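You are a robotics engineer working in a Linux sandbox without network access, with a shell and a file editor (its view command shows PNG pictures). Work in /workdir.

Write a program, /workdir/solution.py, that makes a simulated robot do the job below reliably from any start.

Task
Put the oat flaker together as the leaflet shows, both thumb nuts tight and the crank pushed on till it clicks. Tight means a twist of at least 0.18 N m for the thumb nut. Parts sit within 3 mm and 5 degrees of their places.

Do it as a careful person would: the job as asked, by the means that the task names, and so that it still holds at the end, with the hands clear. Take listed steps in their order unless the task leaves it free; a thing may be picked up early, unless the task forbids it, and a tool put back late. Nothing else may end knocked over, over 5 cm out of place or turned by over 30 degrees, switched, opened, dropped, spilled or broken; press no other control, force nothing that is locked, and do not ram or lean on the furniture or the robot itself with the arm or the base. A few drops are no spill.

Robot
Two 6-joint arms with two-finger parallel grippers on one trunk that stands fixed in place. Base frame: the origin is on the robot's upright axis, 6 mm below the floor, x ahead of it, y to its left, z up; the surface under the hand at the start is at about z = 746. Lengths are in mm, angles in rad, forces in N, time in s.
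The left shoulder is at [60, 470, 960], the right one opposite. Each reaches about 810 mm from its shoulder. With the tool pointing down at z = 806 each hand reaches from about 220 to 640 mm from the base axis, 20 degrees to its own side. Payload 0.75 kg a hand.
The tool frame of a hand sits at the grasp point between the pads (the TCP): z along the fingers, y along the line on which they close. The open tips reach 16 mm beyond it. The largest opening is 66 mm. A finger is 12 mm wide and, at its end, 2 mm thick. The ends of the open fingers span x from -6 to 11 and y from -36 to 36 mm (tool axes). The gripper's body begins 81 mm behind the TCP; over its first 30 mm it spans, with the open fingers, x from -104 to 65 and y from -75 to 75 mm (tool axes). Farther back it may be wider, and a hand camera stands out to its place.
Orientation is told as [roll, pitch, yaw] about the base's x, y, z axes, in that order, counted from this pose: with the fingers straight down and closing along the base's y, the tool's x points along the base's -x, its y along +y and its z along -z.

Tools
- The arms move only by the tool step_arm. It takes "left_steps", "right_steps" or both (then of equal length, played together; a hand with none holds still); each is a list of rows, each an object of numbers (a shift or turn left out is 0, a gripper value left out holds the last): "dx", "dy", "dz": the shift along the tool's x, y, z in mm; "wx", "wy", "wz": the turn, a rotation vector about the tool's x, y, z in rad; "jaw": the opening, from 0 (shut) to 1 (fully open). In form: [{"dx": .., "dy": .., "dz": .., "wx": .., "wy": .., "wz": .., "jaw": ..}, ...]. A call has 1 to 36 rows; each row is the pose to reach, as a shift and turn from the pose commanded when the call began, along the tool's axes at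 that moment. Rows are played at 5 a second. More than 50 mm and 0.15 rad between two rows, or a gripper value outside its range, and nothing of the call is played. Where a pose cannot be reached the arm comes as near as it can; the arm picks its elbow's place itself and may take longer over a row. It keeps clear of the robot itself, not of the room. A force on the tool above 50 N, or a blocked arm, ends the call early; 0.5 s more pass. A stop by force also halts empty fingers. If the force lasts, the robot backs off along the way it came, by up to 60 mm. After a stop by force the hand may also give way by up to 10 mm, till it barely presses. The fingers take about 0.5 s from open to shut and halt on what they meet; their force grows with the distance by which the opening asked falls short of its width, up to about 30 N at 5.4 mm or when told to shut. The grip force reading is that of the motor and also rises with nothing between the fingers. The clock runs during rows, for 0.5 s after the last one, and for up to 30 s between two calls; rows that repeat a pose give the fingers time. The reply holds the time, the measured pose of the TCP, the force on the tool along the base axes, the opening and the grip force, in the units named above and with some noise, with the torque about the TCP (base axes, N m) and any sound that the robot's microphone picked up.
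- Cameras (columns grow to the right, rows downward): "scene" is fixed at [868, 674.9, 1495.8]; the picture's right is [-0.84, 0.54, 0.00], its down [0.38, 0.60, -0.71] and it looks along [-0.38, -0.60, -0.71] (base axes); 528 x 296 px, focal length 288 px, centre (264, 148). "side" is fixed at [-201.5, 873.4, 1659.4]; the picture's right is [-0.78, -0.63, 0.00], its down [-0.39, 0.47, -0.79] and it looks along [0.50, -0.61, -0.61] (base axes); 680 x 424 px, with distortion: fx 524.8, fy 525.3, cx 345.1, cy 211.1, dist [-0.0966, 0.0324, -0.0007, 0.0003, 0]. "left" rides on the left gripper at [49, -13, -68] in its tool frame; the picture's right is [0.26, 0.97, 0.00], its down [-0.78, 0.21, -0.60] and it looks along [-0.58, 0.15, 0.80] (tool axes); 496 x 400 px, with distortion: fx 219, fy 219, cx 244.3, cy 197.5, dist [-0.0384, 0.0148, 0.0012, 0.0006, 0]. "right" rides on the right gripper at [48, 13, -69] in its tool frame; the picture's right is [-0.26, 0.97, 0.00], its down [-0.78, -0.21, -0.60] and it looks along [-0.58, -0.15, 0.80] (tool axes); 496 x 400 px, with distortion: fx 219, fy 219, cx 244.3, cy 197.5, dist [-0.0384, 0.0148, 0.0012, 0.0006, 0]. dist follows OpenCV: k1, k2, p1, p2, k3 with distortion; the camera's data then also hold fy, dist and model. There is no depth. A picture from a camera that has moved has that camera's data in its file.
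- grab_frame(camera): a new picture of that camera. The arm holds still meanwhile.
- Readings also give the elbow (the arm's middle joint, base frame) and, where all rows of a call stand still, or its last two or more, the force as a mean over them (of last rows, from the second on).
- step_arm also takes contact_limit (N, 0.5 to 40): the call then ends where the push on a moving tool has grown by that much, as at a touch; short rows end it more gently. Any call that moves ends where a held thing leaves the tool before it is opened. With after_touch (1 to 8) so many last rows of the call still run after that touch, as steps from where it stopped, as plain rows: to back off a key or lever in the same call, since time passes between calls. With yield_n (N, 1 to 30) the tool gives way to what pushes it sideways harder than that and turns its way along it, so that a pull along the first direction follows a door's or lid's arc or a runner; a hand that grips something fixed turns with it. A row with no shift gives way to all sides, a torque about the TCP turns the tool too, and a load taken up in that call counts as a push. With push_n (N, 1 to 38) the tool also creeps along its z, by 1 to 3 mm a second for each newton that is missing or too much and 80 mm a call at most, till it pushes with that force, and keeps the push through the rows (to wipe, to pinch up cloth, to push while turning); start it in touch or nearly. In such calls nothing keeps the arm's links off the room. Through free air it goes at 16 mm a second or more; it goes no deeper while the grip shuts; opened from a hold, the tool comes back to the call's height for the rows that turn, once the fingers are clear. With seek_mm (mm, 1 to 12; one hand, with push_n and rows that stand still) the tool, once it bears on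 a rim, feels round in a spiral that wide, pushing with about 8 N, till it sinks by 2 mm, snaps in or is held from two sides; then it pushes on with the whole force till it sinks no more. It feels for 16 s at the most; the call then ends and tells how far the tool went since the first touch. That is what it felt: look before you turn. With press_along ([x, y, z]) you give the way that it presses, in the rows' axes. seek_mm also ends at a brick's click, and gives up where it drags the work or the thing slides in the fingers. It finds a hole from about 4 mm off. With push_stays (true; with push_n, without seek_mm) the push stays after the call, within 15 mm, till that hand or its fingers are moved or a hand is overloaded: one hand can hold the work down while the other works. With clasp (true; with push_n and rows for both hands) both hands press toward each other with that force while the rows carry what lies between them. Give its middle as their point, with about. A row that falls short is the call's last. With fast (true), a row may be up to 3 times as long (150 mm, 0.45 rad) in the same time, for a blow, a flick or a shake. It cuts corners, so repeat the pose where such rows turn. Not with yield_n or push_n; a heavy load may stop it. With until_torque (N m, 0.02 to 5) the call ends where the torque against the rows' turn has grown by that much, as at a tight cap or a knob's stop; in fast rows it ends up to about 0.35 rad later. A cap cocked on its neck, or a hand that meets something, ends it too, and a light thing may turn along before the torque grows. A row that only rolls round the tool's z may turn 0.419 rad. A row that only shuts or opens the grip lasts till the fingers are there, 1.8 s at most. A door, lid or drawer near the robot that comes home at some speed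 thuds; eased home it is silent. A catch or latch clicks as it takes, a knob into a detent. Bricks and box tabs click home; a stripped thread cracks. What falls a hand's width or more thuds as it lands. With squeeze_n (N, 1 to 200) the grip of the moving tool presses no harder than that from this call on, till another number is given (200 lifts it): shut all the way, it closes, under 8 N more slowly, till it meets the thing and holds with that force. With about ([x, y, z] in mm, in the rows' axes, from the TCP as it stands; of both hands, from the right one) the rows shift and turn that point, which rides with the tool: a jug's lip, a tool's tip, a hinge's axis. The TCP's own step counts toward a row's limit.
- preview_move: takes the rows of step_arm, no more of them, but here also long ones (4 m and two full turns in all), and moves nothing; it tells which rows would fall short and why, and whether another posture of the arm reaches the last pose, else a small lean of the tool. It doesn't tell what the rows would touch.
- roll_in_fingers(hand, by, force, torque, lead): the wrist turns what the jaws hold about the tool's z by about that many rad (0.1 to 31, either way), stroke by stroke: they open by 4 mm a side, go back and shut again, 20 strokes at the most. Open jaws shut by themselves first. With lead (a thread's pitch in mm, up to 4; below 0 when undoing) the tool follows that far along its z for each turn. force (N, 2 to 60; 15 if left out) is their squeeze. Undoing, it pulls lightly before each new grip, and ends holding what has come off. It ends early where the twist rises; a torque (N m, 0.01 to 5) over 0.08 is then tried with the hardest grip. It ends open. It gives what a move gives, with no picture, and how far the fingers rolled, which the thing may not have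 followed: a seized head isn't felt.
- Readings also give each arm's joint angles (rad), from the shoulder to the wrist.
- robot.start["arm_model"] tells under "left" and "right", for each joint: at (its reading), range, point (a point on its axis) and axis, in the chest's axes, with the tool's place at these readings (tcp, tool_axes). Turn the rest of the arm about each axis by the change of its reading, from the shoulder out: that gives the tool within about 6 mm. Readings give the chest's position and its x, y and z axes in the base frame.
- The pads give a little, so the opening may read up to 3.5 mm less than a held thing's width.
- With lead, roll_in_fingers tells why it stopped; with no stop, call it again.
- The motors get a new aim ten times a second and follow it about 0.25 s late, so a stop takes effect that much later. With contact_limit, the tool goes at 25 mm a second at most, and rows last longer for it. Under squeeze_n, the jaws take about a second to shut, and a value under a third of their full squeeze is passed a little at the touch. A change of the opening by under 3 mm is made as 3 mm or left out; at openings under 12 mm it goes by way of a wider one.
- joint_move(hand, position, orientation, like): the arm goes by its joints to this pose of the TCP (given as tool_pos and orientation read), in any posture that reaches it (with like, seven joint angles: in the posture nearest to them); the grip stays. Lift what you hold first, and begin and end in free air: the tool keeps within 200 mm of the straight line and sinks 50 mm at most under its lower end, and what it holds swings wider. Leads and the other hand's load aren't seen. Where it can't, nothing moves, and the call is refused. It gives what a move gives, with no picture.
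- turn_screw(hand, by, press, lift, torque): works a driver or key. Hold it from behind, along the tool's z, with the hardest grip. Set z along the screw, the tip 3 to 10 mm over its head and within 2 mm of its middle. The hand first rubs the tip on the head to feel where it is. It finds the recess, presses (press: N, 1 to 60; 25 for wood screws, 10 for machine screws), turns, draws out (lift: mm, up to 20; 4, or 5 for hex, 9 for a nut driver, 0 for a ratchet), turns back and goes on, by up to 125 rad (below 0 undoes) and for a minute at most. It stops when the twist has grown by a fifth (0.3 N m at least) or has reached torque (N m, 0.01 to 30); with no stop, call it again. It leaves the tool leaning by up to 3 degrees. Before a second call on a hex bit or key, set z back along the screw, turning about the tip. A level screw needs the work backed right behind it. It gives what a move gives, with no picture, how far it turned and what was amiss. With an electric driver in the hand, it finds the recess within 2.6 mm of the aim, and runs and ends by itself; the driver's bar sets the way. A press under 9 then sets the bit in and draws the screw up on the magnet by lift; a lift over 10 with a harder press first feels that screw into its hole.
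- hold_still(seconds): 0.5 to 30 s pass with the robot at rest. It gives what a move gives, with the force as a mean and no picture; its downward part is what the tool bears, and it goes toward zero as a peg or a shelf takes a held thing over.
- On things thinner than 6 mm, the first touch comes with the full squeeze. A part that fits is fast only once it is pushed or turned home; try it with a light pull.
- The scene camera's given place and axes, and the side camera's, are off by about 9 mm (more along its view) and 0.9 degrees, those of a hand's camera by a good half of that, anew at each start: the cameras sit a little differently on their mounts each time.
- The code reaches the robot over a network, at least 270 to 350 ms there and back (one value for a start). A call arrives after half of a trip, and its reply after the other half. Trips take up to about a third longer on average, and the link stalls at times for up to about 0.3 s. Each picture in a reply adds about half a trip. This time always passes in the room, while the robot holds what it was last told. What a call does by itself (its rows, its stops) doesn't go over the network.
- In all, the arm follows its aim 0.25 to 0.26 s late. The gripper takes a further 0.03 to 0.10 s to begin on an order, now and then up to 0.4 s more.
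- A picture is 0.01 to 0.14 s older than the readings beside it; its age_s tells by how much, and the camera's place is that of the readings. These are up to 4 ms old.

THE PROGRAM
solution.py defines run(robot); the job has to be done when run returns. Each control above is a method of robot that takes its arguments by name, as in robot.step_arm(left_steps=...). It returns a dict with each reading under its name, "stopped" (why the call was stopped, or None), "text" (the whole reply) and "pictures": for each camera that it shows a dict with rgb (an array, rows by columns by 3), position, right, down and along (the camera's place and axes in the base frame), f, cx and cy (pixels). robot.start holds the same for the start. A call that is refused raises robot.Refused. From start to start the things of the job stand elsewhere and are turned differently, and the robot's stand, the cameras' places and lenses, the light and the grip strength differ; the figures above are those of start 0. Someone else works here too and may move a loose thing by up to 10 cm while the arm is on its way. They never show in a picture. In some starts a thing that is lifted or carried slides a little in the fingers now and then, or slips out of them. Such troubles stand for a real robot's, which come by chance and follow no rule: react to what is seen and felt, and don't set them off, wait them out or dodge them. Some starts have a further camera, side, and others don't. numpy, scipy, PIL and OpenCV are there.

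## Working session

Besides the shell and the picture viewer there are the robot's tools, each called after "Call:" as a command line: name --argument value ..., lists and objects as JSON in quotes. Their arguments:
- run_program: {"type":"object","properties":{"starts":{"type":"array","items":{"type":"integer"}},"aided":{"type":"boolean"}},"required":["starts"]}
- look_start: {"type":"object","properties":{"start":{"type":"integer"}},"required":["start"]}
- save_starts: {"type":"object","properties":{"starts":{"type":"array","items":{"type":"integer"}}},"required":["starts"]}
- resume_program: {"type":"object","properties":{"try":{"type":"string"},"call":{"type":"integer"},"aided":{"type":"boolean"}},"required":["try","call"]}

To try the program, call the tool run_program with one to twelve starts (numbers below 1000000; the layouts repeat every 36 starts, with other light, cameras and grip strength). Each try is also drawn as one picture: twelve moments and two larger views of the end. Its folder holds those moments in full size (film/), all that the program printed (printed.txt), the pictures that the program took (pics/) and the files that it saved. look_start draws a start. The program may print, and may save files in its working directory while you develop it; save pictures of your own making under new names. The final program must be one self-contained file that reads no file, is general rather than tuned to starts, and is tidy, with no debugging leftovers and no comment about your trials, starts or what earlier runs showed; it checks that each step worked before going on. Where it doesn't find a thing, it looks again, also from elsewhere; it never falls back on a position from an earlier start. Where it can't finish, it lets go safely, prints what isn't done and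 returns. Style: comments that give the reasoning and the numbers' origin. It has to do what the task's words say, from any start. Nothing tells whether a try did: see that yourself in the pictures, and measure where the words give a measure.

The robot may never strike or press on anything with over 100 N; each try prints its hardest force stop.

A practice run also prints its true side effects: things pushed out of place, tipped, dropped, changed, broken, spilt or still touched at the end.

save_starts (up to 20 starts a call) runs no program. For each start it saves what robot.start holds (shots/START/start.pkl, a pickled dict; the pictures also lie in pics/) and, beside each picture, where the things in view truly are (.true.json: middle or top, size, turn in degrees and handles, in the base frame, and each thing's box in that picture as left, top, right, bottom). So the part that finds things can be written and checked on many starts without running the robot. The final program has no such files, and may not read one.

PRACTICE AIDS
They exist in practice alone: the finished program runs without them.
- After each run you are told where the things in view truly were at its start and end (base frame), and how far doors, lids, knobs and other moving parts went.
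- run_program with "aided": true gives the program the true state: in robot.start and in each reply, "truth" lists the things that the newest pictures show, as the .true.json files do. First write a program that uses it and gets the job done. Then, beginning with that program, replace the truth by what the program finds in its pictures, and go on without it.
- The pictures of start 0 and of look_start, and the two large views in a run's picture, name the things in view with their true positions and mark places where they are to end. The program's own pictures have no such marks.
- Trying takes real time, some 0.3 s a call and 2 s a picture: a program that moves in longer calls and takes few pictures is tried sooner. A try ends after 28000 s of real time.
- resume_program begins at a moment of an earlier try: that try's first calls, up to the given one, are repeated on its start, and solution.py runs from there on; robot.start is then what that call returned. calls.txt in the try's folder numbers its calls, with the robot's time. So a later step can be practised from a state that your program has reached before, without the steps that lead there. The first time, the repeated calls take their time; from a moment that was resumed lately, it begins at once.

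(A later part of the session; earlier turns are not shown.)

```bash
cd /workdir && cat src/j_scout.py
```

```text
# ---------------------------------------------------------------- seeing the work

# On which side of the base each kind of part is laid out, and how many there are.
KIT = {"side": ("left", 2), "plate": ("left", 1), "cup": ("left", 1), "clamp": ("left", 2), "block": ("left", 2),
       "nut": ("left", 2), "brush": ("left", 1), "lid": ("right", 1), "hopper": ("right", 1),
       "long roller": ("right", 1), "short roller": ("right", 1), "crank": ("right", 1)}


def girth(corners, tool):
    """The width of the convex hull of these corners between the fingers, at the height of the pads."""
    across, up = corners @ tool[:3, 1], corners[:, 2] - carry(tool, PAD)[2]
    up -= np.clip(0, up.min() + 2, up.max() - 2)
    share = up[up > 0, None] / (up[up > 0, None] - up[up <= 0])
    return np.ptp(across[up > 0, None] * (1 - share) + across[up <= 0] * share)


class Scout:
    """Finds the base, the trays and the parts, and keeps the belief about them fresh."""

    def __init__(self, belief, room, arms):
        self.belief, self.room, self.arms = belief, room, arms
        self.base, self.seated = None, dict.fromkeys(HANDS, 0)
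        self.lost_at, self.strayed = None, False  # where something was last missed, and whether the base was

    def of_kind(self, *kinds):
        return [body for body in self.belief.bodies if body.kind in kinds]

    @property
    def trays(self):
        return self.of_kind("left tray", "right tray")

    @property
    def flaker(self):
        return [self.base] + [body for body in self.belief.bodies if body.fitted]

    @property
    def loose(self):
        return [body for body in self.of_kind(*KIT) if not body.fitted and not body.hand]

    def lacks(self, kind):
        return len(self.of_kind(kind)) < KIT[kind][1]

    def on_base(self, point):
        return carry(self.base.T, np.multiply(point, self.belief.size))

    def floor_under(self, points):
        """The height of the table, a tray's floor or the base under each point."""
        size, height = self.belief.size, np.zeros(len(points))
        for body, half, high in [(tray, TRAY, TRAY_FLOOR) for tray in self.trays] + [(self.base, BASE, BASE_HIGH)]:
            height[(np.abs(carry(inv(body.T), points)[:, :2]) < half * size).all(1)] = high
        return self.base.T[2, 3] + (height - BASE_HIGH) * size

    def check_seat(self, arm, pic):
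        """The open fingers in the picture tell how the camera sits on the hand."""
        belief, hand = self.belief, arm.hand
        if self.seated[hand] < 3 and arm.width > 65.5:
            M, H = belief.sight(hand, arm.tool, belief.tool_rows(hand), sized=False)
            match = Match(pic, open_fingers(), M, 1.0, H @ belief.P @ H.T + belief.FLOOR / 4, tries=8)
            if match.share > .6 and match.surprise < 5:
                belief.accept(match, M, H, 1.0)
                self.seated[hand] += 1

    def refresh(self, arm, pic, body, *extras):
        """Takes in a body if the picture shows it where it is expected or, clearly better, within a further doubt.

        Gives True if so, False if it is plainly not there, and None if the picture can't tell.
        """
        usual, first = LOOKS[body.kind][2], self.belief.match(arm.hand, pic, body)

        def worth(match):
            fair = match.share > .7 * usual and match.length > (45 if match.seen > .2 else 450) and match.surprise < 5
            return match.all_round * min(1, 1.2 * match.length / max(first.length, 1)) if fair else -1

        best, doubt = first, np.zeros(6)
        for extra in extras if body.hand or first.seen > .4 or first.length > 450 else ():
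            if worth(best) < .9 * usual:
                match = self.belief.match(arm.hand, pic, body, extra, tries=8)
                if worth(match) > worth(best) + .12:
                    best, doubt = match, extra
        if worth(best) >= 0:
            self.belief.loosen(body, doubt)
            self.belief.take(arm.hand, body, best)
            return True
        return False if first.seen > .6 and first.length > 60 and first.all_round < .5 * usual else None

    def track_flaker(self, arm, pic, body):
        """The flaker stands loose, so where a large part of it isn't as expected, the whole may have slid."""
        slid = (7, 7, .1, .001, .001, .07)
        match = self.belief.match(arm.hand, pic, body, slid, tries=8)
        if match.share > .55 and match.all_round > .45 and match.seen > .35 and match.length > 250 and match.surprise < 5:
            self.belief.jolt(self.flaker, slid)
            self.belief.take(arm.hand, body, match)
            return True
        return False

    def find_flaker(self, arm):
        """Seeks the base from above, up to 140 mm from where it was."""
        belief, start = self.belief, self.base.T
        for turn, tilt in ((0, 20), (-.7, 25), (.5, 10), (-.3, 40)):
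            for view in self.outlook(arm, self.base.T[:3, 3], 380, turn, tilt, bare=True):
                rough = view.guesses("base", np.eye(4), spots_about(start, (140, 140), 7),
                                     yaw_of(start) + np.arange(-54, 55, 6) * DEG, np.ones_like(view.colour["warm"]))
                for T in distinct(self.base.shape, rough, 8) + [start]:
                    motion = T @ inv(self.base.T)
                    for body in self.flaker:
                        body.T = motion @ body.T
                    if self.track_flaker(arm, view.pic, self.base):
                        self.strayed = False
                        return
        raise Trouble("the base is not to be seen")

    def glance(self, arm):
        """A picture, with the camera's place checked against the flaker's large parts."""
        pic, marks = arm.look(), [body for body in self.flaker if body.kind in ("base", "side", "plate")]
        self.check_seat(arm, pic)
        seen = [self.refresh(arm, pic, body) for body in marks]
        if not any([there or self.track_flaker(arm, pic, body) for body, there in zip(marks, seen)]):
            matches = [self.belief.match(arm.hand, pic, body) for body in marks]
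            length, found = sum(m.length for m in matches), sum(m.length * m.share for m in matches)
            self.strayed |= seen[0] is False or length > 500 and found < .22 * length
        return pic

    def review(self, arm, pic):
        """Checks the loose things near the camera, which may have been shoved or turned; forgets those that are gone."""
        eye = self.belief.camera(arm.hand)[:3, 3]
        for body in sorted(self.trays + self.loose, key=lambda b: -b.shape.radius):
            if np.linalg.norm(body.T[:3, 3] - eye) < 300 + body.shape.radius:
                if self.refresh(arm, pic, body, (8, 8, 2, .01, .01, .04), (5, 5, 3, .05, .05, .25)) is False:
                    self.forget(body)

    def confirm(self):
        if self.lost_at is not None or self.strayed:
            raise Trouble("things are not where they were")

    def forget(self, body):
        self.lost_at = self.belief.where(body)[:3, 3]
        self.belief.bodies.remove(body)

    def find_base(self):
        arm, belief = self.arms["right"], self.belief
        for x, y in ((370, -85), (300, -130), (340, -20), (400, -200), (450, -150), (300, -60)):
            arm.travel(pose((x, y, 1070), leaning(.3, 20 * DEG)))
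            pic = arm.look()
            self.check_seat(arm, pic)
            view = View(belief, "right", pic)
            # the table is at about 746, give or take the robot's stand and the uncorrected arm
            rough = view.guesses("base", np.eye(4), spots_about(pose((490, -60, 760)), (200, 240), 8),
                                 np.arange(-24, 25, 6) * DEG, view.unexplained())
            P = np.diag(np.square((12, 12, 20, .05, .05, .06)))
            matches = [view.match(SHAPES["base"], T, P) for T in distinct(SHAPES["base"], rough, 6)]
            for match in sorted(matches, key=lambda m: -m.share):
                if match.share > .5 and match.seen > .6 and view.paint("base", match) > .6:
                    T = view.camera @ match.T
                    self.base = belief.add(Body("base", level(T[:3, 3], yaw_of(T))), (40, 40, 30, .0005, .0005, .15))
                    belief.take("right", self.base, match)
                    self.room.frame = self.base.T
                    return
        raise Trouble("the base is not to be seen")

    def calibrate(self, arm):
        """Views of the base from several sides tell the joints' zero errors apart from the base's place."""
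        self.arms[OTHER[arm.hand]].park()
        inward, good, self.room.unseen = -SIDE[arm.hand], 0, 170
        for turn, tilt, roll in ((0, 25, 0), (.7, 5, 0), (-.8, 35, 0), (-.2, 55, 1.3), (.3, 45, -1), (-.4, 15, .5),
                                 (0, 40, 0), (.5, 25, 0)):
            arm.view(self.on_base((0, 0, 40)), 215, turn * inward, tilt * DEG, roll * inward)
            pic = arm.look()
            self.check_seat(arm, pic)
            match = self.belief.match(arm.hand, pic, self.base, tries=4 if good > 1 else 12)
            if match.share > .52 and match.seen > .5:
                self.belief.take(arm.hand, self.base, match)
                self.room.frame = self.base.T
                good += 1
            if good >= 5:
                return
        if good < 3:
            raise Trouble(f"the {arm.hand} camera can't make out the base")

    def green_oblong(self, views, side):
        """The tray's pose on that side of the base that covers most green and least bare table, and how much."""
        step, half = 5, 90
        centre = self.room.frame @ pose((60, side * 500, -BASE_HIGH))
        spots = spots_about(centre, (step * half,) * 2, step) + TRAY_FLOOR * Z
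        votes, voters = np.zeros(len(spots)), np.full(len(spots), 1e-3)
        for view in views:
            points = carry(view.back, spots)
            shown = view.shows(points, view.robot)
            votes += shown * view.lookup(view.colour["green"] - .7 * view.colour["pale"], points)
            voters += shown
        plan, best = (votes / voters).reshape(2 * half + 1, -1).astype(np.float32), (-np.inf, None)
        box = tuple(round(length * self.belief.size / step) for length in 2 * TRAY[::-1])
        for degrees in range(-88, 90, 2):
            askew = cv2.warpAffine(plan, cv2.getRotationMatrix2D((half, half), -degrees, 1), plan.shape)
            _, most, _, (v, u) = cv2.minMaxLoc(cv2.blur(askew, box, borderType=cv2.BORDER_CONSTANT))
            if most > best[0]:
                best = most, centre @ level(0 * Z, degrees * DEG) @ pose(step * np.array([u - half, v - half, 0]))
        return best

    def seek_tray(self, views, hand):
        """Takes in that side's tray if the views bear it out; gives where it most likely is."""
        kind = hand + " tray"
        if self.of_kind(kind):
            return self.of_kind(kind)[0].T
        cover, T = self.green_oblong(views, SIDE[hand])
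        sighting = Sighting(kind, T, (6, 6, 1.5, .004, .004, .03), views)
        if cover > .3 and sighting.merit > .55:
            self.belief.add(Body(kind, sighting.T), (2, 2, 1, .003, .003, .008))
        return T if cover > .15 else self.room.frame @ pose((-30, SIDE[hand] * 320, -BASE_HIGH))

    def seek(self, views, kind, fallen):
        """Finds as many parts of a kind as are missing, on the table and the trays; gives the doubtful ones."""
        # small parts may stand aslant on a tray's rim
        shape, lean = SHAPES[kind], .2 if kind in ("nut", "cup") else .1 if fallen else .05
        spread, hunches = (4, 4, 3, lean, lean, .15), []
        for view in views[::-1]:
            if not self.lacks(kind):
                break
            if (kind, fallen) not in view.leads:
                under = level(view.camera[:3, 3] + 100 * view.camera[:3, 2])
                spots = spots_about(under, (340, 340), 4 if shape.radius < 40 else 6)
                # the cradles hold the rollers 4 mm above the floor
                spots[:, 2] = self.floor_under(spots) + 4 * ("roller" in kind)
                spots = spots[carry(inv(self.room.frame), spots)[:, 0] > -240]
                free = view.unexplained([self.base] * fallen)
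                rough = [guess for rest, yaws in rests(kind, self.belief.size, fallen)
                         for guess in view.guesses(kind, rest, spots, yaws, free)]
                view.leads[kind, fallen] = [T for T in distinct(shape, rough, 8 if fallen else 5)
                                            if Sighting(kind, T, spread, [view]).merit > .3]
            order = sorted(views, key=lambda other: other is not view)
            sightings = [Sighting(kind, T, spread, order) for T in view.leads[kind, fallen]]
            # some parts look much the same upside down, which is far less likely
            for best in sorted(sightings, key=lambda s: -s.merit - .15 * upright(kind, s.T)):
                if best.merit > .4 and self.lacks(kind) and self.room.free(shape, best.T, self.trays) > -3:
                    if best.merit > .72:
                        self.admit(best, order)
                    else:
                        hunches.append(best)
        return hunches

    def admit(self, sighting, views):
        """Pictures tell a small part's tilt poorly, so it counts as lying flat unless it plainly leans, as on a rim."""
        kind, middle = sighting.kind, carry(sighting.T, SHAPES[sighting.kind].middle)
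        beyond = [(np.abs(carry(inv(tray.T), middle)[:2]) - TRAY * self.belief.size).max() for tray in self.trays]
        by_rim = any(abs(distance + 3) < SHAPES[kind].radius + 6 for distance in beyond)
        flat = Sighting(kind, levelled(kind, sighting.T), (4, 4, 3, .01, .01, .1), views)
        if flat.merit > sighting.merit - (.12 if by_rim else .3):
            self.reconsider(self.belief.add(Body(kind, flat.T), (3, 3, 2, .015, .015, .05)), views)
        else:
            self.belief.add(Body(kind, sighting.T), (3, 3, 2, .12, .12, .05))

    def reconsider(self, body, views, tool=None, width=0.0):
        """Says whether the views, and the width that was felt with the tool there, show a part to lie on another face."""
        if body.kind not in TWINS:
            return False
        kind, size, (height, turns) = body.kind, self.belief.size, TWINS[body.kind]
        twins = [body.T @ tipped(np.eye(4), height * size * Z, turn * DEG * X) for turn in turns]
        twins = [body.T] + [T for T in twins if np.linalg.norm(gap(levelled(kind, T), T)[3:]) < .5]
        sightings = [Sighting(kind, T, (2, 2, 2, .03, .03, .05), views, [body]) for T in twins]
        # a part that is gripped askew seems wider than it is, but none seems narrower
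        excess = [0 if tool is None else width - girth(carry(T, body.shape.hull * size), tool) for T in twins]
        felt = np.interp(excess, (-1.6, -.8, .6, 1.2), (.3, 1.25, 1.25, 1))
        best = np.argmax([max(s.proof + 50, 10) * fit * (1 + .1 * upright(kind, s.T) + .03 * (s is sightings[0]))
                          for s, fit in zip(sightings, felt)])
        LOG('TWINS', kind, best, [int(s.proof) for s in sightings], felt)
        if best:
            body.T = sightings[best].T
            self.belief.open(body, (3, 3, 2, .015, .015, .15))
        return best > 0

    def outlook(self, arm, point, distance, turn, tilt, bare=False):
        """A view of the point from above all that is not yet found, in a list; none if there is no way.

        Unless it is `bare`, what is known is checked in it.
        """
        self.room.unseen = 50 + max([SHAPES[kind].high[2] for kind in filter(self.lacks, KIT)] + [210 * bare])
        try:
            arm.view(point, distance, yaw_of(self.room.frame) - arm.heading(point) + SIDE[arm.hand] * turn, tilt * DEG)
        except NoWay:
            return []
        finally:
            self.room.unseen = 0
        pic = arm.look() if bare else self.glance(arm)
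        if not bare:
            self.review(arm, pic)
        return [View(self.belief, arm.hand, pic)]

    def survey(self, hand, kinds, near=None):
        """Looks about a point, or that side's tray, till no part of these kinds is missing; says if none is."""
        arm, views, inspected = self.arms[hand], [], []
        self.arms[OTHER[hand]].park()
        outlooks = [(-100, -70, -.3, 0), (-100, 100, .2, 0), (80, 100, .4, 10), (80, -70, -.4, 10), (-10, 10, .9, 25),
                    (-10, 10, -.8, 25), (-170, 10, 0, -10), (170, 10, 0, 15), (-20, -170, -.6, 5), (-20, 200, .6, 5)]
        if near is not None:
            outlooks = [(0, 0, -.4, 5), (0, 0, .6, 15)] + outlooks
        for i, (ahead, out, turn, tilt) in enumerate(outlooks):
            tray = self.seek_tray(views if i >= 4 else [], hand)
            point = (tray[:3, 3] if near is None else near) + self.room.frame[:3, :3] @ [ahead, SIDE[hand] * out, 0]
            views = views[-5:] + self.outlook(arm, point, 300, turn, tilt)
            if i >= 3:
                self.seek_tray(views, hand)
            if i < 1 or i < 6 and not self.of_kind(hand + " tray"):
                continue
            fallen = near is not None or i >= 7
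            hunches = [hunch for kind in kinds for hunch in self.seek(views, kind, fallen)]
            for hunch in sorted(hunches, key=lambda h: -h.merit):
                point = hunch.T[:3, 3]
                if (self.lacks(hunch.kind) and self.room.free(SHAPES[hunch.kind], hunch.T, self.trays) > -3
                        and len(inspected) < i + 2 and all(np.linalg.norm(point - p) > 25 for p in inspected)):
                    inspected.append(point)
                    close = self.outlook(arm, point, 190, -.5, 5) + self.outlook(arm, point, 190, .5, 15)
                    for kind in kinds:
                        self.seek(close, kind, fallen)
            if not any(map(self.lacks, kinds)):
                return True
        return False

    def find_again(self):
        """Seeks what is missing: first where something was lost, then about the trays and the base."""
        places = [(KIT[kind][0], None) for kind in filter(self.lacks, KIT)][:1]
        if self.lost_at is not None and len(self.trays) == 2:
            places.insert(0, ("left" if self.lost_at[1] > 0 else "right", np.r_[self.lost_at[:2], self.room.table]))
        places += [(hand, self.on_base(-BASE_HIGH * Z)) for hand in HANDS] + [(hand, None) for hand in HANDS]
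        for hand, near in places:
            if any(map(self.lacks, KIT)):
                self.survey(hand, list(filter(self.lacks, KIT)), near)
        self.lost_at = None

    def watch(self, arm, body):
        """Takes an idle arm's camera to where it best sees a part on the flaker, from its own side or the front."""
        T, size, camera = self.belief.where(body), self.belief.size, self.belief.camera(arm.hand)
        covers = [(shape, inv(camera @ U), scale) for shape, U, scale, _ in self.belief.covers(arm.hand, [body])]
        # what matters is the end of the part that goes in first
        points = body.shape.filling[np.argsort(np.linalg.norm(body.shape.filling, axis=1))[:40]]
        points = carry(T, points * size)

        def toll(place):
            hidden = [shape.hides(carry(back, place[:3, 3]) / scale, carry(back, points) / scale)
                      for shape, back, scale in covers]
            return 5 * np.any(hidden, 0).mean()

        turn = yaw_of(self.base.T) - SIDE[arm.hand] * 65 * DEG - arm.heading(T[:3, 3])
        with contextlib.suppress(NoWay):
            arm.view(.8 * T[:3, 3] + .2 * self.base.T[:3, 3], 170 + body.shape.radius, turn, 45 * DEG, toll=toll)
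```

```bash
cd /workdir && cat src/i_arm.py src/h_room.py
```

```text
# ---------------------------------------------------------------- moving and looking

class Arm:
    """One arm with its camera.  It is told true poses and works out what to command.

    Rows count from the commanded pose, so that is tracked in `aim`, as joint angles.  A joint
    rests off its aim by its sag under weight, and trails it by its friction, which grows with
    the load; both are made up for, and what is left is learnt for each way of turning.
    """

    SAG = np.array([0, 2.85, 3.3, 8, 5, 0]) / 1000  # rad for each N m
    DRAG = np.array([4.2, 3, 1.5, 3.5, 2, 8]) / 1000
    DRAG_PER_TORQUE = np.array([0, 1.5, 2.2, 5, 5, 0]) / 1000
    TRUST = np.array([.5, .6, .5, .2, .2, .15])  # the wrist's joints stop at random within 4 mrad
    YIELD = 1 / np.array([60, 265, 227, 78, 150, 10.4])  # rad for each N m: how far a blocked joint's aim must lead
    FULL = 200  # the squeeze that stands for no limit

    def __init__(self, robot, belief, room, hand, arms):
        self.robot, self.belief, self.room, self.hand, self.arms = robot, belief, room, hand, arms
        self.aim, self.sure, self.learnt = None, False, np.zeros((2, 6))
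        self.prop = np.zeros(6)  # what the robot adds to the command after a stop, so that the arm sags no further
        self.opening = 66.0  # as asked for; the belief has it as read
        self.hold = 0.0  # the opening as read when the load was taken
        self.squeeze = self.squeeze_told = self.FULL
        self.dropped, self.heard, self.mounts = None, "", []

    @property
    def tool(self):
        return self.belief.tool(self.hand)

    @property
    def load(self):
        return self.belief.held(self.hand)

    @property
    def width(self):
        return self.belief.jaws[self.hand]

    @property
    def joints(self):
        q = self.belief.q[self.hand]
        return q + self.belief.error(self.hand, q)

    def note(self, reply):
        """The tool's pose is read more finely than the joints are, so their angles are worked out from it."""
        for hand, sign in zip(HANDS, (-1, 1)):
            rough = np.delete(reply[hand + "_joint angles"], 2) * [sign, 1, 1, sign, 1, sign]
            R = Rotation.from_euler("xyz", reply[hand + "_orientation"]).as_matrix() @ FINGERS_DOWN
            q = joints_for(hand, pose(reply[hand + "_tool_pos"], R))
            self.belief.moved(hand, q if np.abs(q - rough).max() < .02 else rough)
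            self.belief.jaws[hand] = reply[hand + "_gripper_width"]
        self.heard += "".join(line for line in reply["text"].splitlines() if line.startswith("heard"))
        return reply

    def jump(self, q):
        """Goes to these joint readings with a joint move, after which the commanded pose is known exactly."""
        T, sign = tool_at(self.hand, q), -1 if self.hand == "left" else 1
        with contextlib.suppress(self.robot.Refused):
            self.note(self.robot.joint_move(
                hand=self.hand, like=np.insert(q * [sign, 1, 1, sign, 1, sign], 2, 0).tolist(), position=T[:3, 3].tolist(),
                orientation=Rotation.from_matrix(T[:3, :3] @ FINGERS_DOWN).as_euler("xyz").tolist()))
            self.aim, self.sure, self.prop = q.copy(), True, np.zeros(6)

    def aims_for(self, path):
        """The aims that take the joints along a path of true angles, and the way each turns last."""
        hand, before, aims = self.hand, self.belief.q[self.hand], []
        for i, true in enumerate(path):
            q = true - self.belief.error(hand, true)
            torque = self.belief.torques(hand, true)
            drag = self.DRAG + self.DRAG_PER_TORQUE * np.abs(torque)
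            low, high = -self.SAG * torque - drag + self.learnt[0], -self.SAG * torque + drag + self.learnt[1]
            if i == 0:
                way = np.clip(2 * (self.aim - before - low) / np.maximum(high - low, .002) - 1, -1, 1)
            way = np.clip(way + (q - before) / .0015, -1, 1)
            aims.append(q + low + (high - low) * (way + 1) / 2)
            before = q
        return aims, way

    def lead(self, force):
        """What to add to the aims for the tool to press with that force."""
        return self.YIELD * (force @ jacobian(self.hand, self.joints)[:3]) / 1000

    def rows(self, aims):
        back = inv(tool_at(self.hand, self.aim - self.prop))
        steps = [gap(back @ tool_at(self.hand, q - self.prop), np.eye(4)).tolist() for q in aims]
        return [dict(zip(("dx", "dy", "dz", "wx", "wy", "wz"), step), jaw=self.opening / 66) for step in steps]

    def play(self, moves, **options):
        """One call of the robot; `moves` has the aims for this arm, or for both."""
        rows = {arm.hand + "_steps": arm.rows(aims) for arm, aims in moves.items()}
        if self.squeeze != self.squeeze_told:
            options["squeeze_n"] = self.squeeze
        try:
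            reply = self.note(self.robot.step_arm(**rows, **options))
            self.squeeze_told = self.squeeze
        except self.robot.Refused as refusal:
            raise NoWay(f"the {self.hand} arm's move was refused: {refusal}") from refusal
        stopped = reply["stopped"] or "out of reach" * ("out of reach" in reply["text"])
        self.room.shyness += 5 * ("robot's body" in reply["text"])
        for arm in self.arms.values():
            arm.aim, q = moves.get(arm, [arm.aim])[-1], self.belief.q[arm.hand]
            # a stop sets the commanded pose to the measured one, that of the idle arm too
            if reply["stopped"] or stopped and arm in moves:
                arm.aim, arm.sure = q - self.SAG * self.belief.torques(arm.hand, q), False
            if reply["stopped"]:
                arm.prop = arm.aim - q
        if self.load and ("left the tool" in stopped or self.width < min(2, self.hold - 3)):
            self.lose()
        if stopped:
            raise Stopped(f"the {self.hand} arm stopped: {stopped}")
        return reply

    def lose(self):
        self.dropped = self.load
        self.belief.release(self.dropped, (3, 3, 3, .1, .1, .1))
        raise Trouble(f"the {self.dropped.kind} has left the fingers")

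    def send(self, aims):
        """Plays aims as rows; steps that are too long for a row are split."""
        split, before = [], self.aim
        for aim in aims:
            step = gap(tool_at(self.hand, aim), tool_at(self.hand, before))
            parts = max(1, math.ceil(np.linalg.norm(step[:3]) / 47), math.ceil(np.linalg.norm(step[3:]) / .14))
            split += [before + (aim - before) * (i + 1) / parts for i in range(parts)]
            before = aim
        return [self.play({self: split[first:first + 36]}) for first in range(0, len(split), 36)][-1]

    def follow(self, path, speed, free=True, rest=0, wait=0):
        """Goes along true joint angles at about `speed` mm a row, after `wait` still rows and before `rest` more."""
        path = np.array([self.joints] + list(path))
        tools = [tool_at(self.hand, q) for q in path]
        steps = np.array([gap(b, a) for a, b in zip(tools, tools[1:])])
        rows = np.maximum.reduce([np.linalg.norm(steps[:, :3], axis=1) / speed,
                                  np.linalg.norm(steps[:, 3:], axis=1) / np.minimum(.13, speed / 150),
                                  np.abs(np.diff(path, axis=0)).max(1) / .2]) + 1e-6
        along = np.r_[0, np.cumsum(rows)]
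        count = math.ceil(along[-1] + min(2, along[-1]))
        pace = np.minimum(np.minimum(np.arange(count) + 1, count - np.arange(count)) / 3, 1)
        marks = np.cumsum(pace) / pace.sum() * along[-1]
        aims, way = self.aims_for(np.stack([np.interp(marks, along, column) for column in path.T], 1))
        reply = self.send([self.aim] * wait + aims + aims[-1:] * rest)
        if free and not self.sure:
            self.aim = self.aim + np.clip(self.joints - path[-1], -.05, .05) * .8
        elif free:
            # joint errors that cancel at the tool, as shoulder's and elbow's do at full length, aren't friction's
            J = jacobian(self.hand, self.joints) * np.c_[[1, 1, 1, 200, 200, 200]] / 80
            miss = np.linalg.solve(J.T @ J + np.eye(6), J.T @ J @ (path[-1] - self.joints))
            miss *= self.TRUST * .008 / np.maximum(np.abs(miss), max(.008, *np.abs(miss[1:3])))
            self.learnt = np.clip(self.learnt + miss * np.array([way < -.9, way > .9]), -.02, .02)
        return reply

    def path_through(self, poses):
        """Joint angles for poses that lie close together, or None where the arm can't follow them."""
        path = joints_for(self.hand, poses)
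        fine = (path[1:] > LOWEST + [0, 0, .33, .02, 0, .02]).all() and (path[1:] < HIGHEST - .02).all()
        return path if fine and np.abs(np.diff(path, axis=0)).max(initial=0) < .5 else None

    def slide(self, T, speed=12, free=True, rest=0):
        """Goes straight to a true pose."""
        d = gap(T, self.tool)
        count = 2 + int(np.linalg.norm(d[:3]) / 12 + np.linalg.norm(d[3:]) / .08)
        # with a nearly straight wrist the joints turn fast, which takes finer steps
        for steps in (count, 8 * count):
            path = self.path_through([nudge(self.tool, d * t) for t in np.linspace(0, 1, steps)])
            if path is not None:
                return self.follow(path[1:], speed, free, rest)
        raise NoWay(f"the {self.hand} arm can't go straight there")

    def approach(self, T, tolerance, across=0 * Z):
        """Slides to a pose in free air, and again while it is further off than that, the way `across` aside."""
        learnt, misses, end = self.learnt, [], self.load.T if self.load else np.eye(4)
        for _ in range(3):
            self.slide(T, 6, rest=1)
            miss = gap(T @ end, self.tool @ end)[:3]
            misses.append(miss - .7 * (miss @ across) * across)
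            if np.linalg.norm(misses[-1]) < tolerance:
                return
        # if it came no nearer, it is touching something, and there was nothing to learn
        if misses[-1] @ misses[0] > .7 * misses[0] @ misses[0]:
            self.learnt = learnt

    def withdraw(self):
        """Takes the empty hand back and up from what it has been at, as far as the arm allows."""
        for back in (withdrawn(self.tool, 55), self.tool @ pose(-45 * Z), withdrawn(self.tool, 25)):
            with contextlib.suppress(NoWay):
                return self.slide(back, 6, free=False)
        raise NoWay(f"the {self.hand} hand can't draw back")

    def ascent(self, T, height):
        """The way up from T, drawn in toward the shoulder where the arm would be too near its full length."""
        poses, wrist = [], T[:3, 3] - HAND * T[:3, 2] - SHOULDER[self.hand]
        for h in np.linspace(0, height, 2 + int(height / 12)):
            level_reach = math.sqrt(max(max(600 ** 2, wrist @ wrist) - (wrist[2] + h) ** 2, 1))
            poses.append(shifted(T, h * Z - unit(wrist * [1, 1, 0]) * max(0, np.hypot(*wrist[:2]) - level_reach)))
        return self.path_through(poses)

    def gaps(self, path, cap=20):
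        opening = max(self.width, self.opening)
        return self.room.clearance(self.hand, [tool_at(self.hand, q) for q in path], opening, self.load, cap=cap)

    def arches(self, T):
        """Ways up, across and down to T, the lower first; then the same after a step back from the other arm."""
        # things may have been moved since they were seen, so an empty hand crosses above them all
        far = self.room.frame is not None and not self.load and np.linalg.norm(gap(T, self.tool)[:2]) > 80
        least = self.room.table + 175 if far else -np.inf
        for aside in (0 * X, SIDE[self.hand] * 90 * Y - 20 * X, -70 * self.tool[:3, 2], SIDE[self.hand] * 60 * Y - 70 * X):
            start = shifted(self.tool, aside)
            higher = max(start[2, 3], T[2, 3])
            back = self.path_through([shifted(self.tool, t * aside) for t in np.linspace(0, 1, 1 + 6 * aside.any())])
            for lift, top in [(0, least), (30, least)] + [(30, max(higher + h, least)) for h in (0, 40, 90, 150, 220)]:
                up, down = (self.ascent(E, max(lift, top - E[2, 3])) for E in (start, T))
                if back is not None and up is not None and down is not None:
                    count = 2 + int(np.abs((up[-1] - down[-1]) * [650, 600, 500, 200, 220, 120]).sum() / 25)
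                    yield np.r_[back[1:], up[1:], np.linspace(up[-1], down[-1], count)[1:-1], down[::-1]]

    def route(self, T, needed):
        """The first way to T that keeps 20 mm clear, or else the clearest; and its gaps.  A narrow one only if needed."""
        ends, ways, narrow = self.gaps([self.joints, joints_for(self.hand, T)]), [], []
        for path in self.arches(T):
            # near its ends the way need be no clearer than the ends are
            places, gaps = np.array([tool_at(self.hand, q)[:3, 3] for q in path]), self.gaps(path)
            away = np.linalg.norm(places[:, None] - [self.tool[:3, 3], T[:3, 3]], axis=2)
            spare = (gaps - np.minimum((ends - 1 + .15 * away).min(1), 20)).min()
            if spare >= 0:
                return path, gaps
            if (gaps > np.minimum((np.minimum(ends, 3) - 1.5 + .02 * away).min(1), 6)).all():
                ways.append((spare, path, gaps))
            elif needed and gaps.min() > min(ends.min(), 3) - 1.5:
                narrow.append((np.minimum(gaps - 6, 0).sum(), path, gaps))
            if len(ways) == 7:
                break
        if not (ways := ways or narrow):
            raise NoWay(f"the {self.hand} arm finds no clear way")
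        return max(ways, key=lambda way: way[0])[1:]

    def anchor(self):
        """Makes sure of the commanded pose again, if there is room for that."""
        if not self.sure and self.gaps([self.joints], 30)[0] >= 30:
            self.jump(self.aim)

    def travel(self, T, needed=True):
        """The arm trails its aim and so cuts corners; it goes the slower the less room there is."""
        self.anchor()
        path, gaps = self.route(T, needed)
        self.follow(path, np.interp(gaps, (3, 20), (6, 28 if self.load else 42)), rest=1)
        self.anchor()

    def grip(self, opening):
        """Sets the opening and waits for the fingers."""
        self.opening = float(np.clip(opening, 0, 66))
        self.send([self.aim] * 3)

    def look(self):
        pic = Picture(self.robot.grab_frame(camera=self.hand)["pictures"][self.hand])
        # The picture's own pose tells how the arm has settled since the last reading.  It is reckoned
        # with a mount that may be 2 mm off the usual one, which is told by what mostly lies between the two.
        self.mounts.append(gap(inv(tool_at(self.hand, self.belief.q[self.hand])) @ pic.told, MOUNT[self.hand]))
        q = joints_for(self.hand, pic.told @ inv(nudge(MOUNT[self.hand], np.median(self.mounts, 0))))
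        if np.abs(q - self.belief.q[self.hand]).max() < .02:
            self.belief.moved(self.hand, q)
        return pic

    def facing(self, point, R, distance, above=25 * DEG):
        """The tool pose with axes R whose camera has the point `above` its axis, clear of the fingers."""
        ray = MOUNT[self.hand][:3, :3] @ [0, -math.sin(above), math.cos(above)]
        return pose(point - R @ (MOUNT[self.hand][:3, 3] + distance * ray), R)

    def heading(self, point):
        return math.atan2(*(point - SHOULDER[self.hand])[1::-1])

    def view(self, point, distance, turn=0.0, tilt=0.0, roll=0.0, toll=None):
        """Goes where the camera sees the point, as nearly as may be from the side and distance asked.

        `toll` gives a further cost for each place of the camera.
        """
        options, self.opening = [], self.opening if self.load else 66.0
        for swing, lean, far in itertools.product((0, -.3, .3, -.6, .6, -1, 1), np.arange(-20, 101, 15) * DEG,
                                                  (1, 1.15, 1.35, 1.6, 2, 2.5)):
            T = self.facing(point, leaning(self.heading(point) + turn + swing, lean, roll), distance * far)
            options.append((abs(swing) + 1.5 * abs(lean - tilt) + 3 * (far - 1), T))
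        costs, tools = (np.array(column) for column in zip(*options))
        costs += .5 * strain(self.hand, tools)
        if toll:
            costs[np.isfinite(costs)] += [toll(T @ MOUNT[self.hand]) for T in tools[np.isfinite(costs)]]
        for i in np.argsort(costs)[:100]:
            if np.isfinite(costs[i]) and self.gaps([joints_for(self.hand, tools[i])], 25)[0] >= 25:
                with contextlib.suppress(NoWay):
                    return self.travel(tools[i], needed=False)
        raise NoWay(f"the {self.hand} camera finds no place to look from")

    def park(self):
        if np.linalg.norm(gap(self.tool, PARKED[self.hand])[:3]) > 50:
            self.travel(PARKED[self.hand])


# ---------------------------------------------------------------- keeping clear

# Seen from the flaker's base, which stands square to the table: the table top, the wall some
# 590 mm to the right, and the leaflet, whose foot is 150 to 200 mm behind and which leans back.
LEAFLET = 158
FURNITURE = (Shape().box((-900, 900), (-900, 1200), (-200, -BASE_HIGH))
             .box((-900, 900), (-900, -555), (-200, 900))
             .solid([(x, y, z) for y in (-305, 280) for x, z in ((LEAFLET, -24), (265, 270), (500, 270), (500, -24))])
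             .done(500))
PARKED = {hand: pose((340, 376 * SIDE[hand], 1070), FINGERS_DOWN) for hand in HANDS}
LIMB = 38.0  # the radius of forearm and elbow
HAND_POINTS = np.r_[PALM.bones[::5], [(0, sign * y, z) for sign in (1, -1) for y, z in ((36, 16), (49, -16), (60, -40))]]


def apart(a, poses, size, b, T, other_size, cap):
    """How far shape a, in each of the poses, stays from shape b at T; at most `cap`."""
    result = np.full(len(poses), float(cap))
    near = (np.linalg.norm(carry(poses, a.middle[None] * size)[:, 0] - carry(T, b.middle * other_size), axis=1)
            < a.radius * size + b.radius * other_size + cap)
    if near.any():
        within = inv(T) @ poses[near]
        result[near] = b.nearest(carry(within, a.bones * size) / other_size, cap)
        if b not in (FURNITURE, DECK):
            result[near] = np.minimum(result[near], a.nearest(carry(inv(within), b.bones * other_size) / size, cap))
    return result


def forearm(hand, tools):
    """Points from the wrist to the elbow, for each tool pose."""
    q = joints_for(hand, tools)
    out = UPPER_ARM[0] * np.cos(q[:, 1]) + UPPER_ARM[2] * np.sin(q[:, 1])
    up = UPPER_ARM[2] * np.cos(q[:, 1]) - UPPER_ARM[0] * np.sin(q[:, 1])
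    elbow = SHOULDER[hand] + np.c_[out * np.cos(q[:, 0]), out * np.sin(q[:, 0]), up]
    wrist = tools[:, :3, 3] - HAND * tools[:, :3, 2]
    return wrist[:, None] + np.linspace(0, 1, 9)[:, None] * (elbow - wrist)[:, None]


def strain(hand, tools, slack=False):
    """How awkward each tool pose is for that arm: 0 is easy, and infinity out of the question."""
    q = joints_for(hand, tools)
    room = np.minimum(q - LOWEST, HIGHEST - q)
    # At 0.2 rad the elbow is straight and at 0 the wrist is; near there small moves take large turns.
    # An upper arm that leans back puts the elbow out toward the wall.
    least = np.stack([q[..., 2] - .46, q[..., 4] - .17, room[..., 3:].min(-1) - .1, q[..., 1] + .4,
                      2 * room[..., 1] - .13], -1)
    cost = (np.clip(1 - least / [.45, .35, .3, .3, .3], 0, None) ** 2 * [2, 1.5, 1, 1, 1]).sum(-1) + .1 * q[..., 3] ** 2
    return np.where((least > -.06 * slack).all(-1), cost, np.inf)


class Room:
    """Tells how much room a hand and its load have."""

    def __init__(self, belief):
        self.belief = belief
        self.frame = None  # where the base stood at first
        self.behind = 0.0  # how much further back than the least the leaflet is taken to stand
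        self.unseen = 170.0  # while parts are sought, all up to this height over the table counts as taken
        self.shyness = 5.0  # how far the robot keeps the hand, as it reads it, from its own deck

    @property
    def table(self):
        return self.frame[2, 3] - BASE_HIGH * self.belief.size

    @staticmethod
    def hand_shapes(opening):
        """Each with its pose in the tool frame and a margin: the palm's shape is known less well."""
        return [(FINGER, finger_pose(sign, opening), 0) for sign in (1, -1)] + [(PALM, np.eye(4), 4)]

    def things(self, but=()):
        """Each thing that stands in the room, as shape, pose and size."""
        found = [(b.shape, b.T, self.belief.size) for b in self.belief.bodies if b not in but and not b.hand]
        if self.frame is not None:
            found.append((FURNITURE, self.frame @ pose((self.behind, 0, BASE_HIGH * (1 - self.belief.size))), 1))
        return found + [(DECK, np.eye(4), 1)]

    def make_way(self, bodies):
        """Where these parts lie, the leaflet can't be."""
        backs = [carry(inv(self.frame) @ body.T, body.shape.hull)[:, 0].max() for body in bodies]
        self.behind = max([0] + [back + 25 - LEAFLET for back in backs])

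    def beside(self, tools, opening, things, cap):
        """The least gap between the gripper and these things, for each tool pose."""
        return np.min([np.full(len(tools), float(cap))] + [
            apart(shape, tools @ T, 1, *thing, cap + margin) - margin
            for shape, T, margin in self.hand_shapes(opening) for thing in things], 0)

    def leeway(self, hand, tools, opening):
        """Above 0 for each true tool pose that the robot, going by its readings, will take to be clear of itself."""
        deck, result, q = self.things()[-1:], np.full(len(tools), 99.0), joints_for(hand, tools)
        near = (self.beside(tools, opening, deck, 60) < 60) & np.isfinite(q).all(1)
        if near.any():
            read = np.array([tool_at(hand, true - self.belief.error(hand, true)) for true in q[near]])
            result[near] = 3 * (self.beside(read, opening, deck, 60) - self.shyness)
        return result

    def clearance(self, hand, tools, opening, load=None, but=(), cap=20, alone=False):
        """The least gap about the whole arm and its load, for each tool pose; alone: with the other arm parked."""
        belief, tools, things = self.belief, np.reshape(tools, (-1, 4, 4)), self.things(but)
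        there = PARKED[OTHER[hand]] if alone else belief.tool(OTHER[hand])
        # the other hand's place is less sure than that of the things, and it sways
        neighbours = [(shape, there @ T, 1) for shape, T, _ in self.hand_shapes(belief.jaws[OTHER[hand]])]
        gaps = [self.beside(tools, opening, things, cap), self.beside(tools, opening, neighbours, cap + 12) - 12]
        if load:
            gaps += [apart(load.shape, tools @ load.T, belief.size, *thing, cap) for thing in things + neighbours]
        own, others = forearm(hand, tools), forearm(OTHER[hand], there[None])[0]
        hands = carry(tools, HAND_POINTS)
        for a, b, thick in ((own, others, 2 * LIMB), (hands, others, LIMB), (own, carry(there, HAND_POINTS), LIMB)):
            gaps.append(np.linalg.norm(a[:, :, None] - b, axis=-1).min((1, 2)) - thick - 25)
        gaps += [shape.nearest(carry(inv(T), own) / size, LIMB + cap) - LIMB for shape, T, size in things]
        gaps.append(self.leeway(hand, tools, opening))
        if self.unseen and self.frame is not None:
            gaps.append(hands[..., 2].min(1) - self.table - self.unseen)
        return np.nan_to_num(np.min(gaps, 0), nan=-99)

    def free(self, shape, T, but=(), cap=20):
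        """The gap about a part at T, lifted a little off what it stands on."""
        return min(apart(shape, shifted(T, 3 * Z)[None], self.belief.size, *thing, cap)[0]
                   for thing in self.things(but) if thing[0] is not FURNITURE)
```

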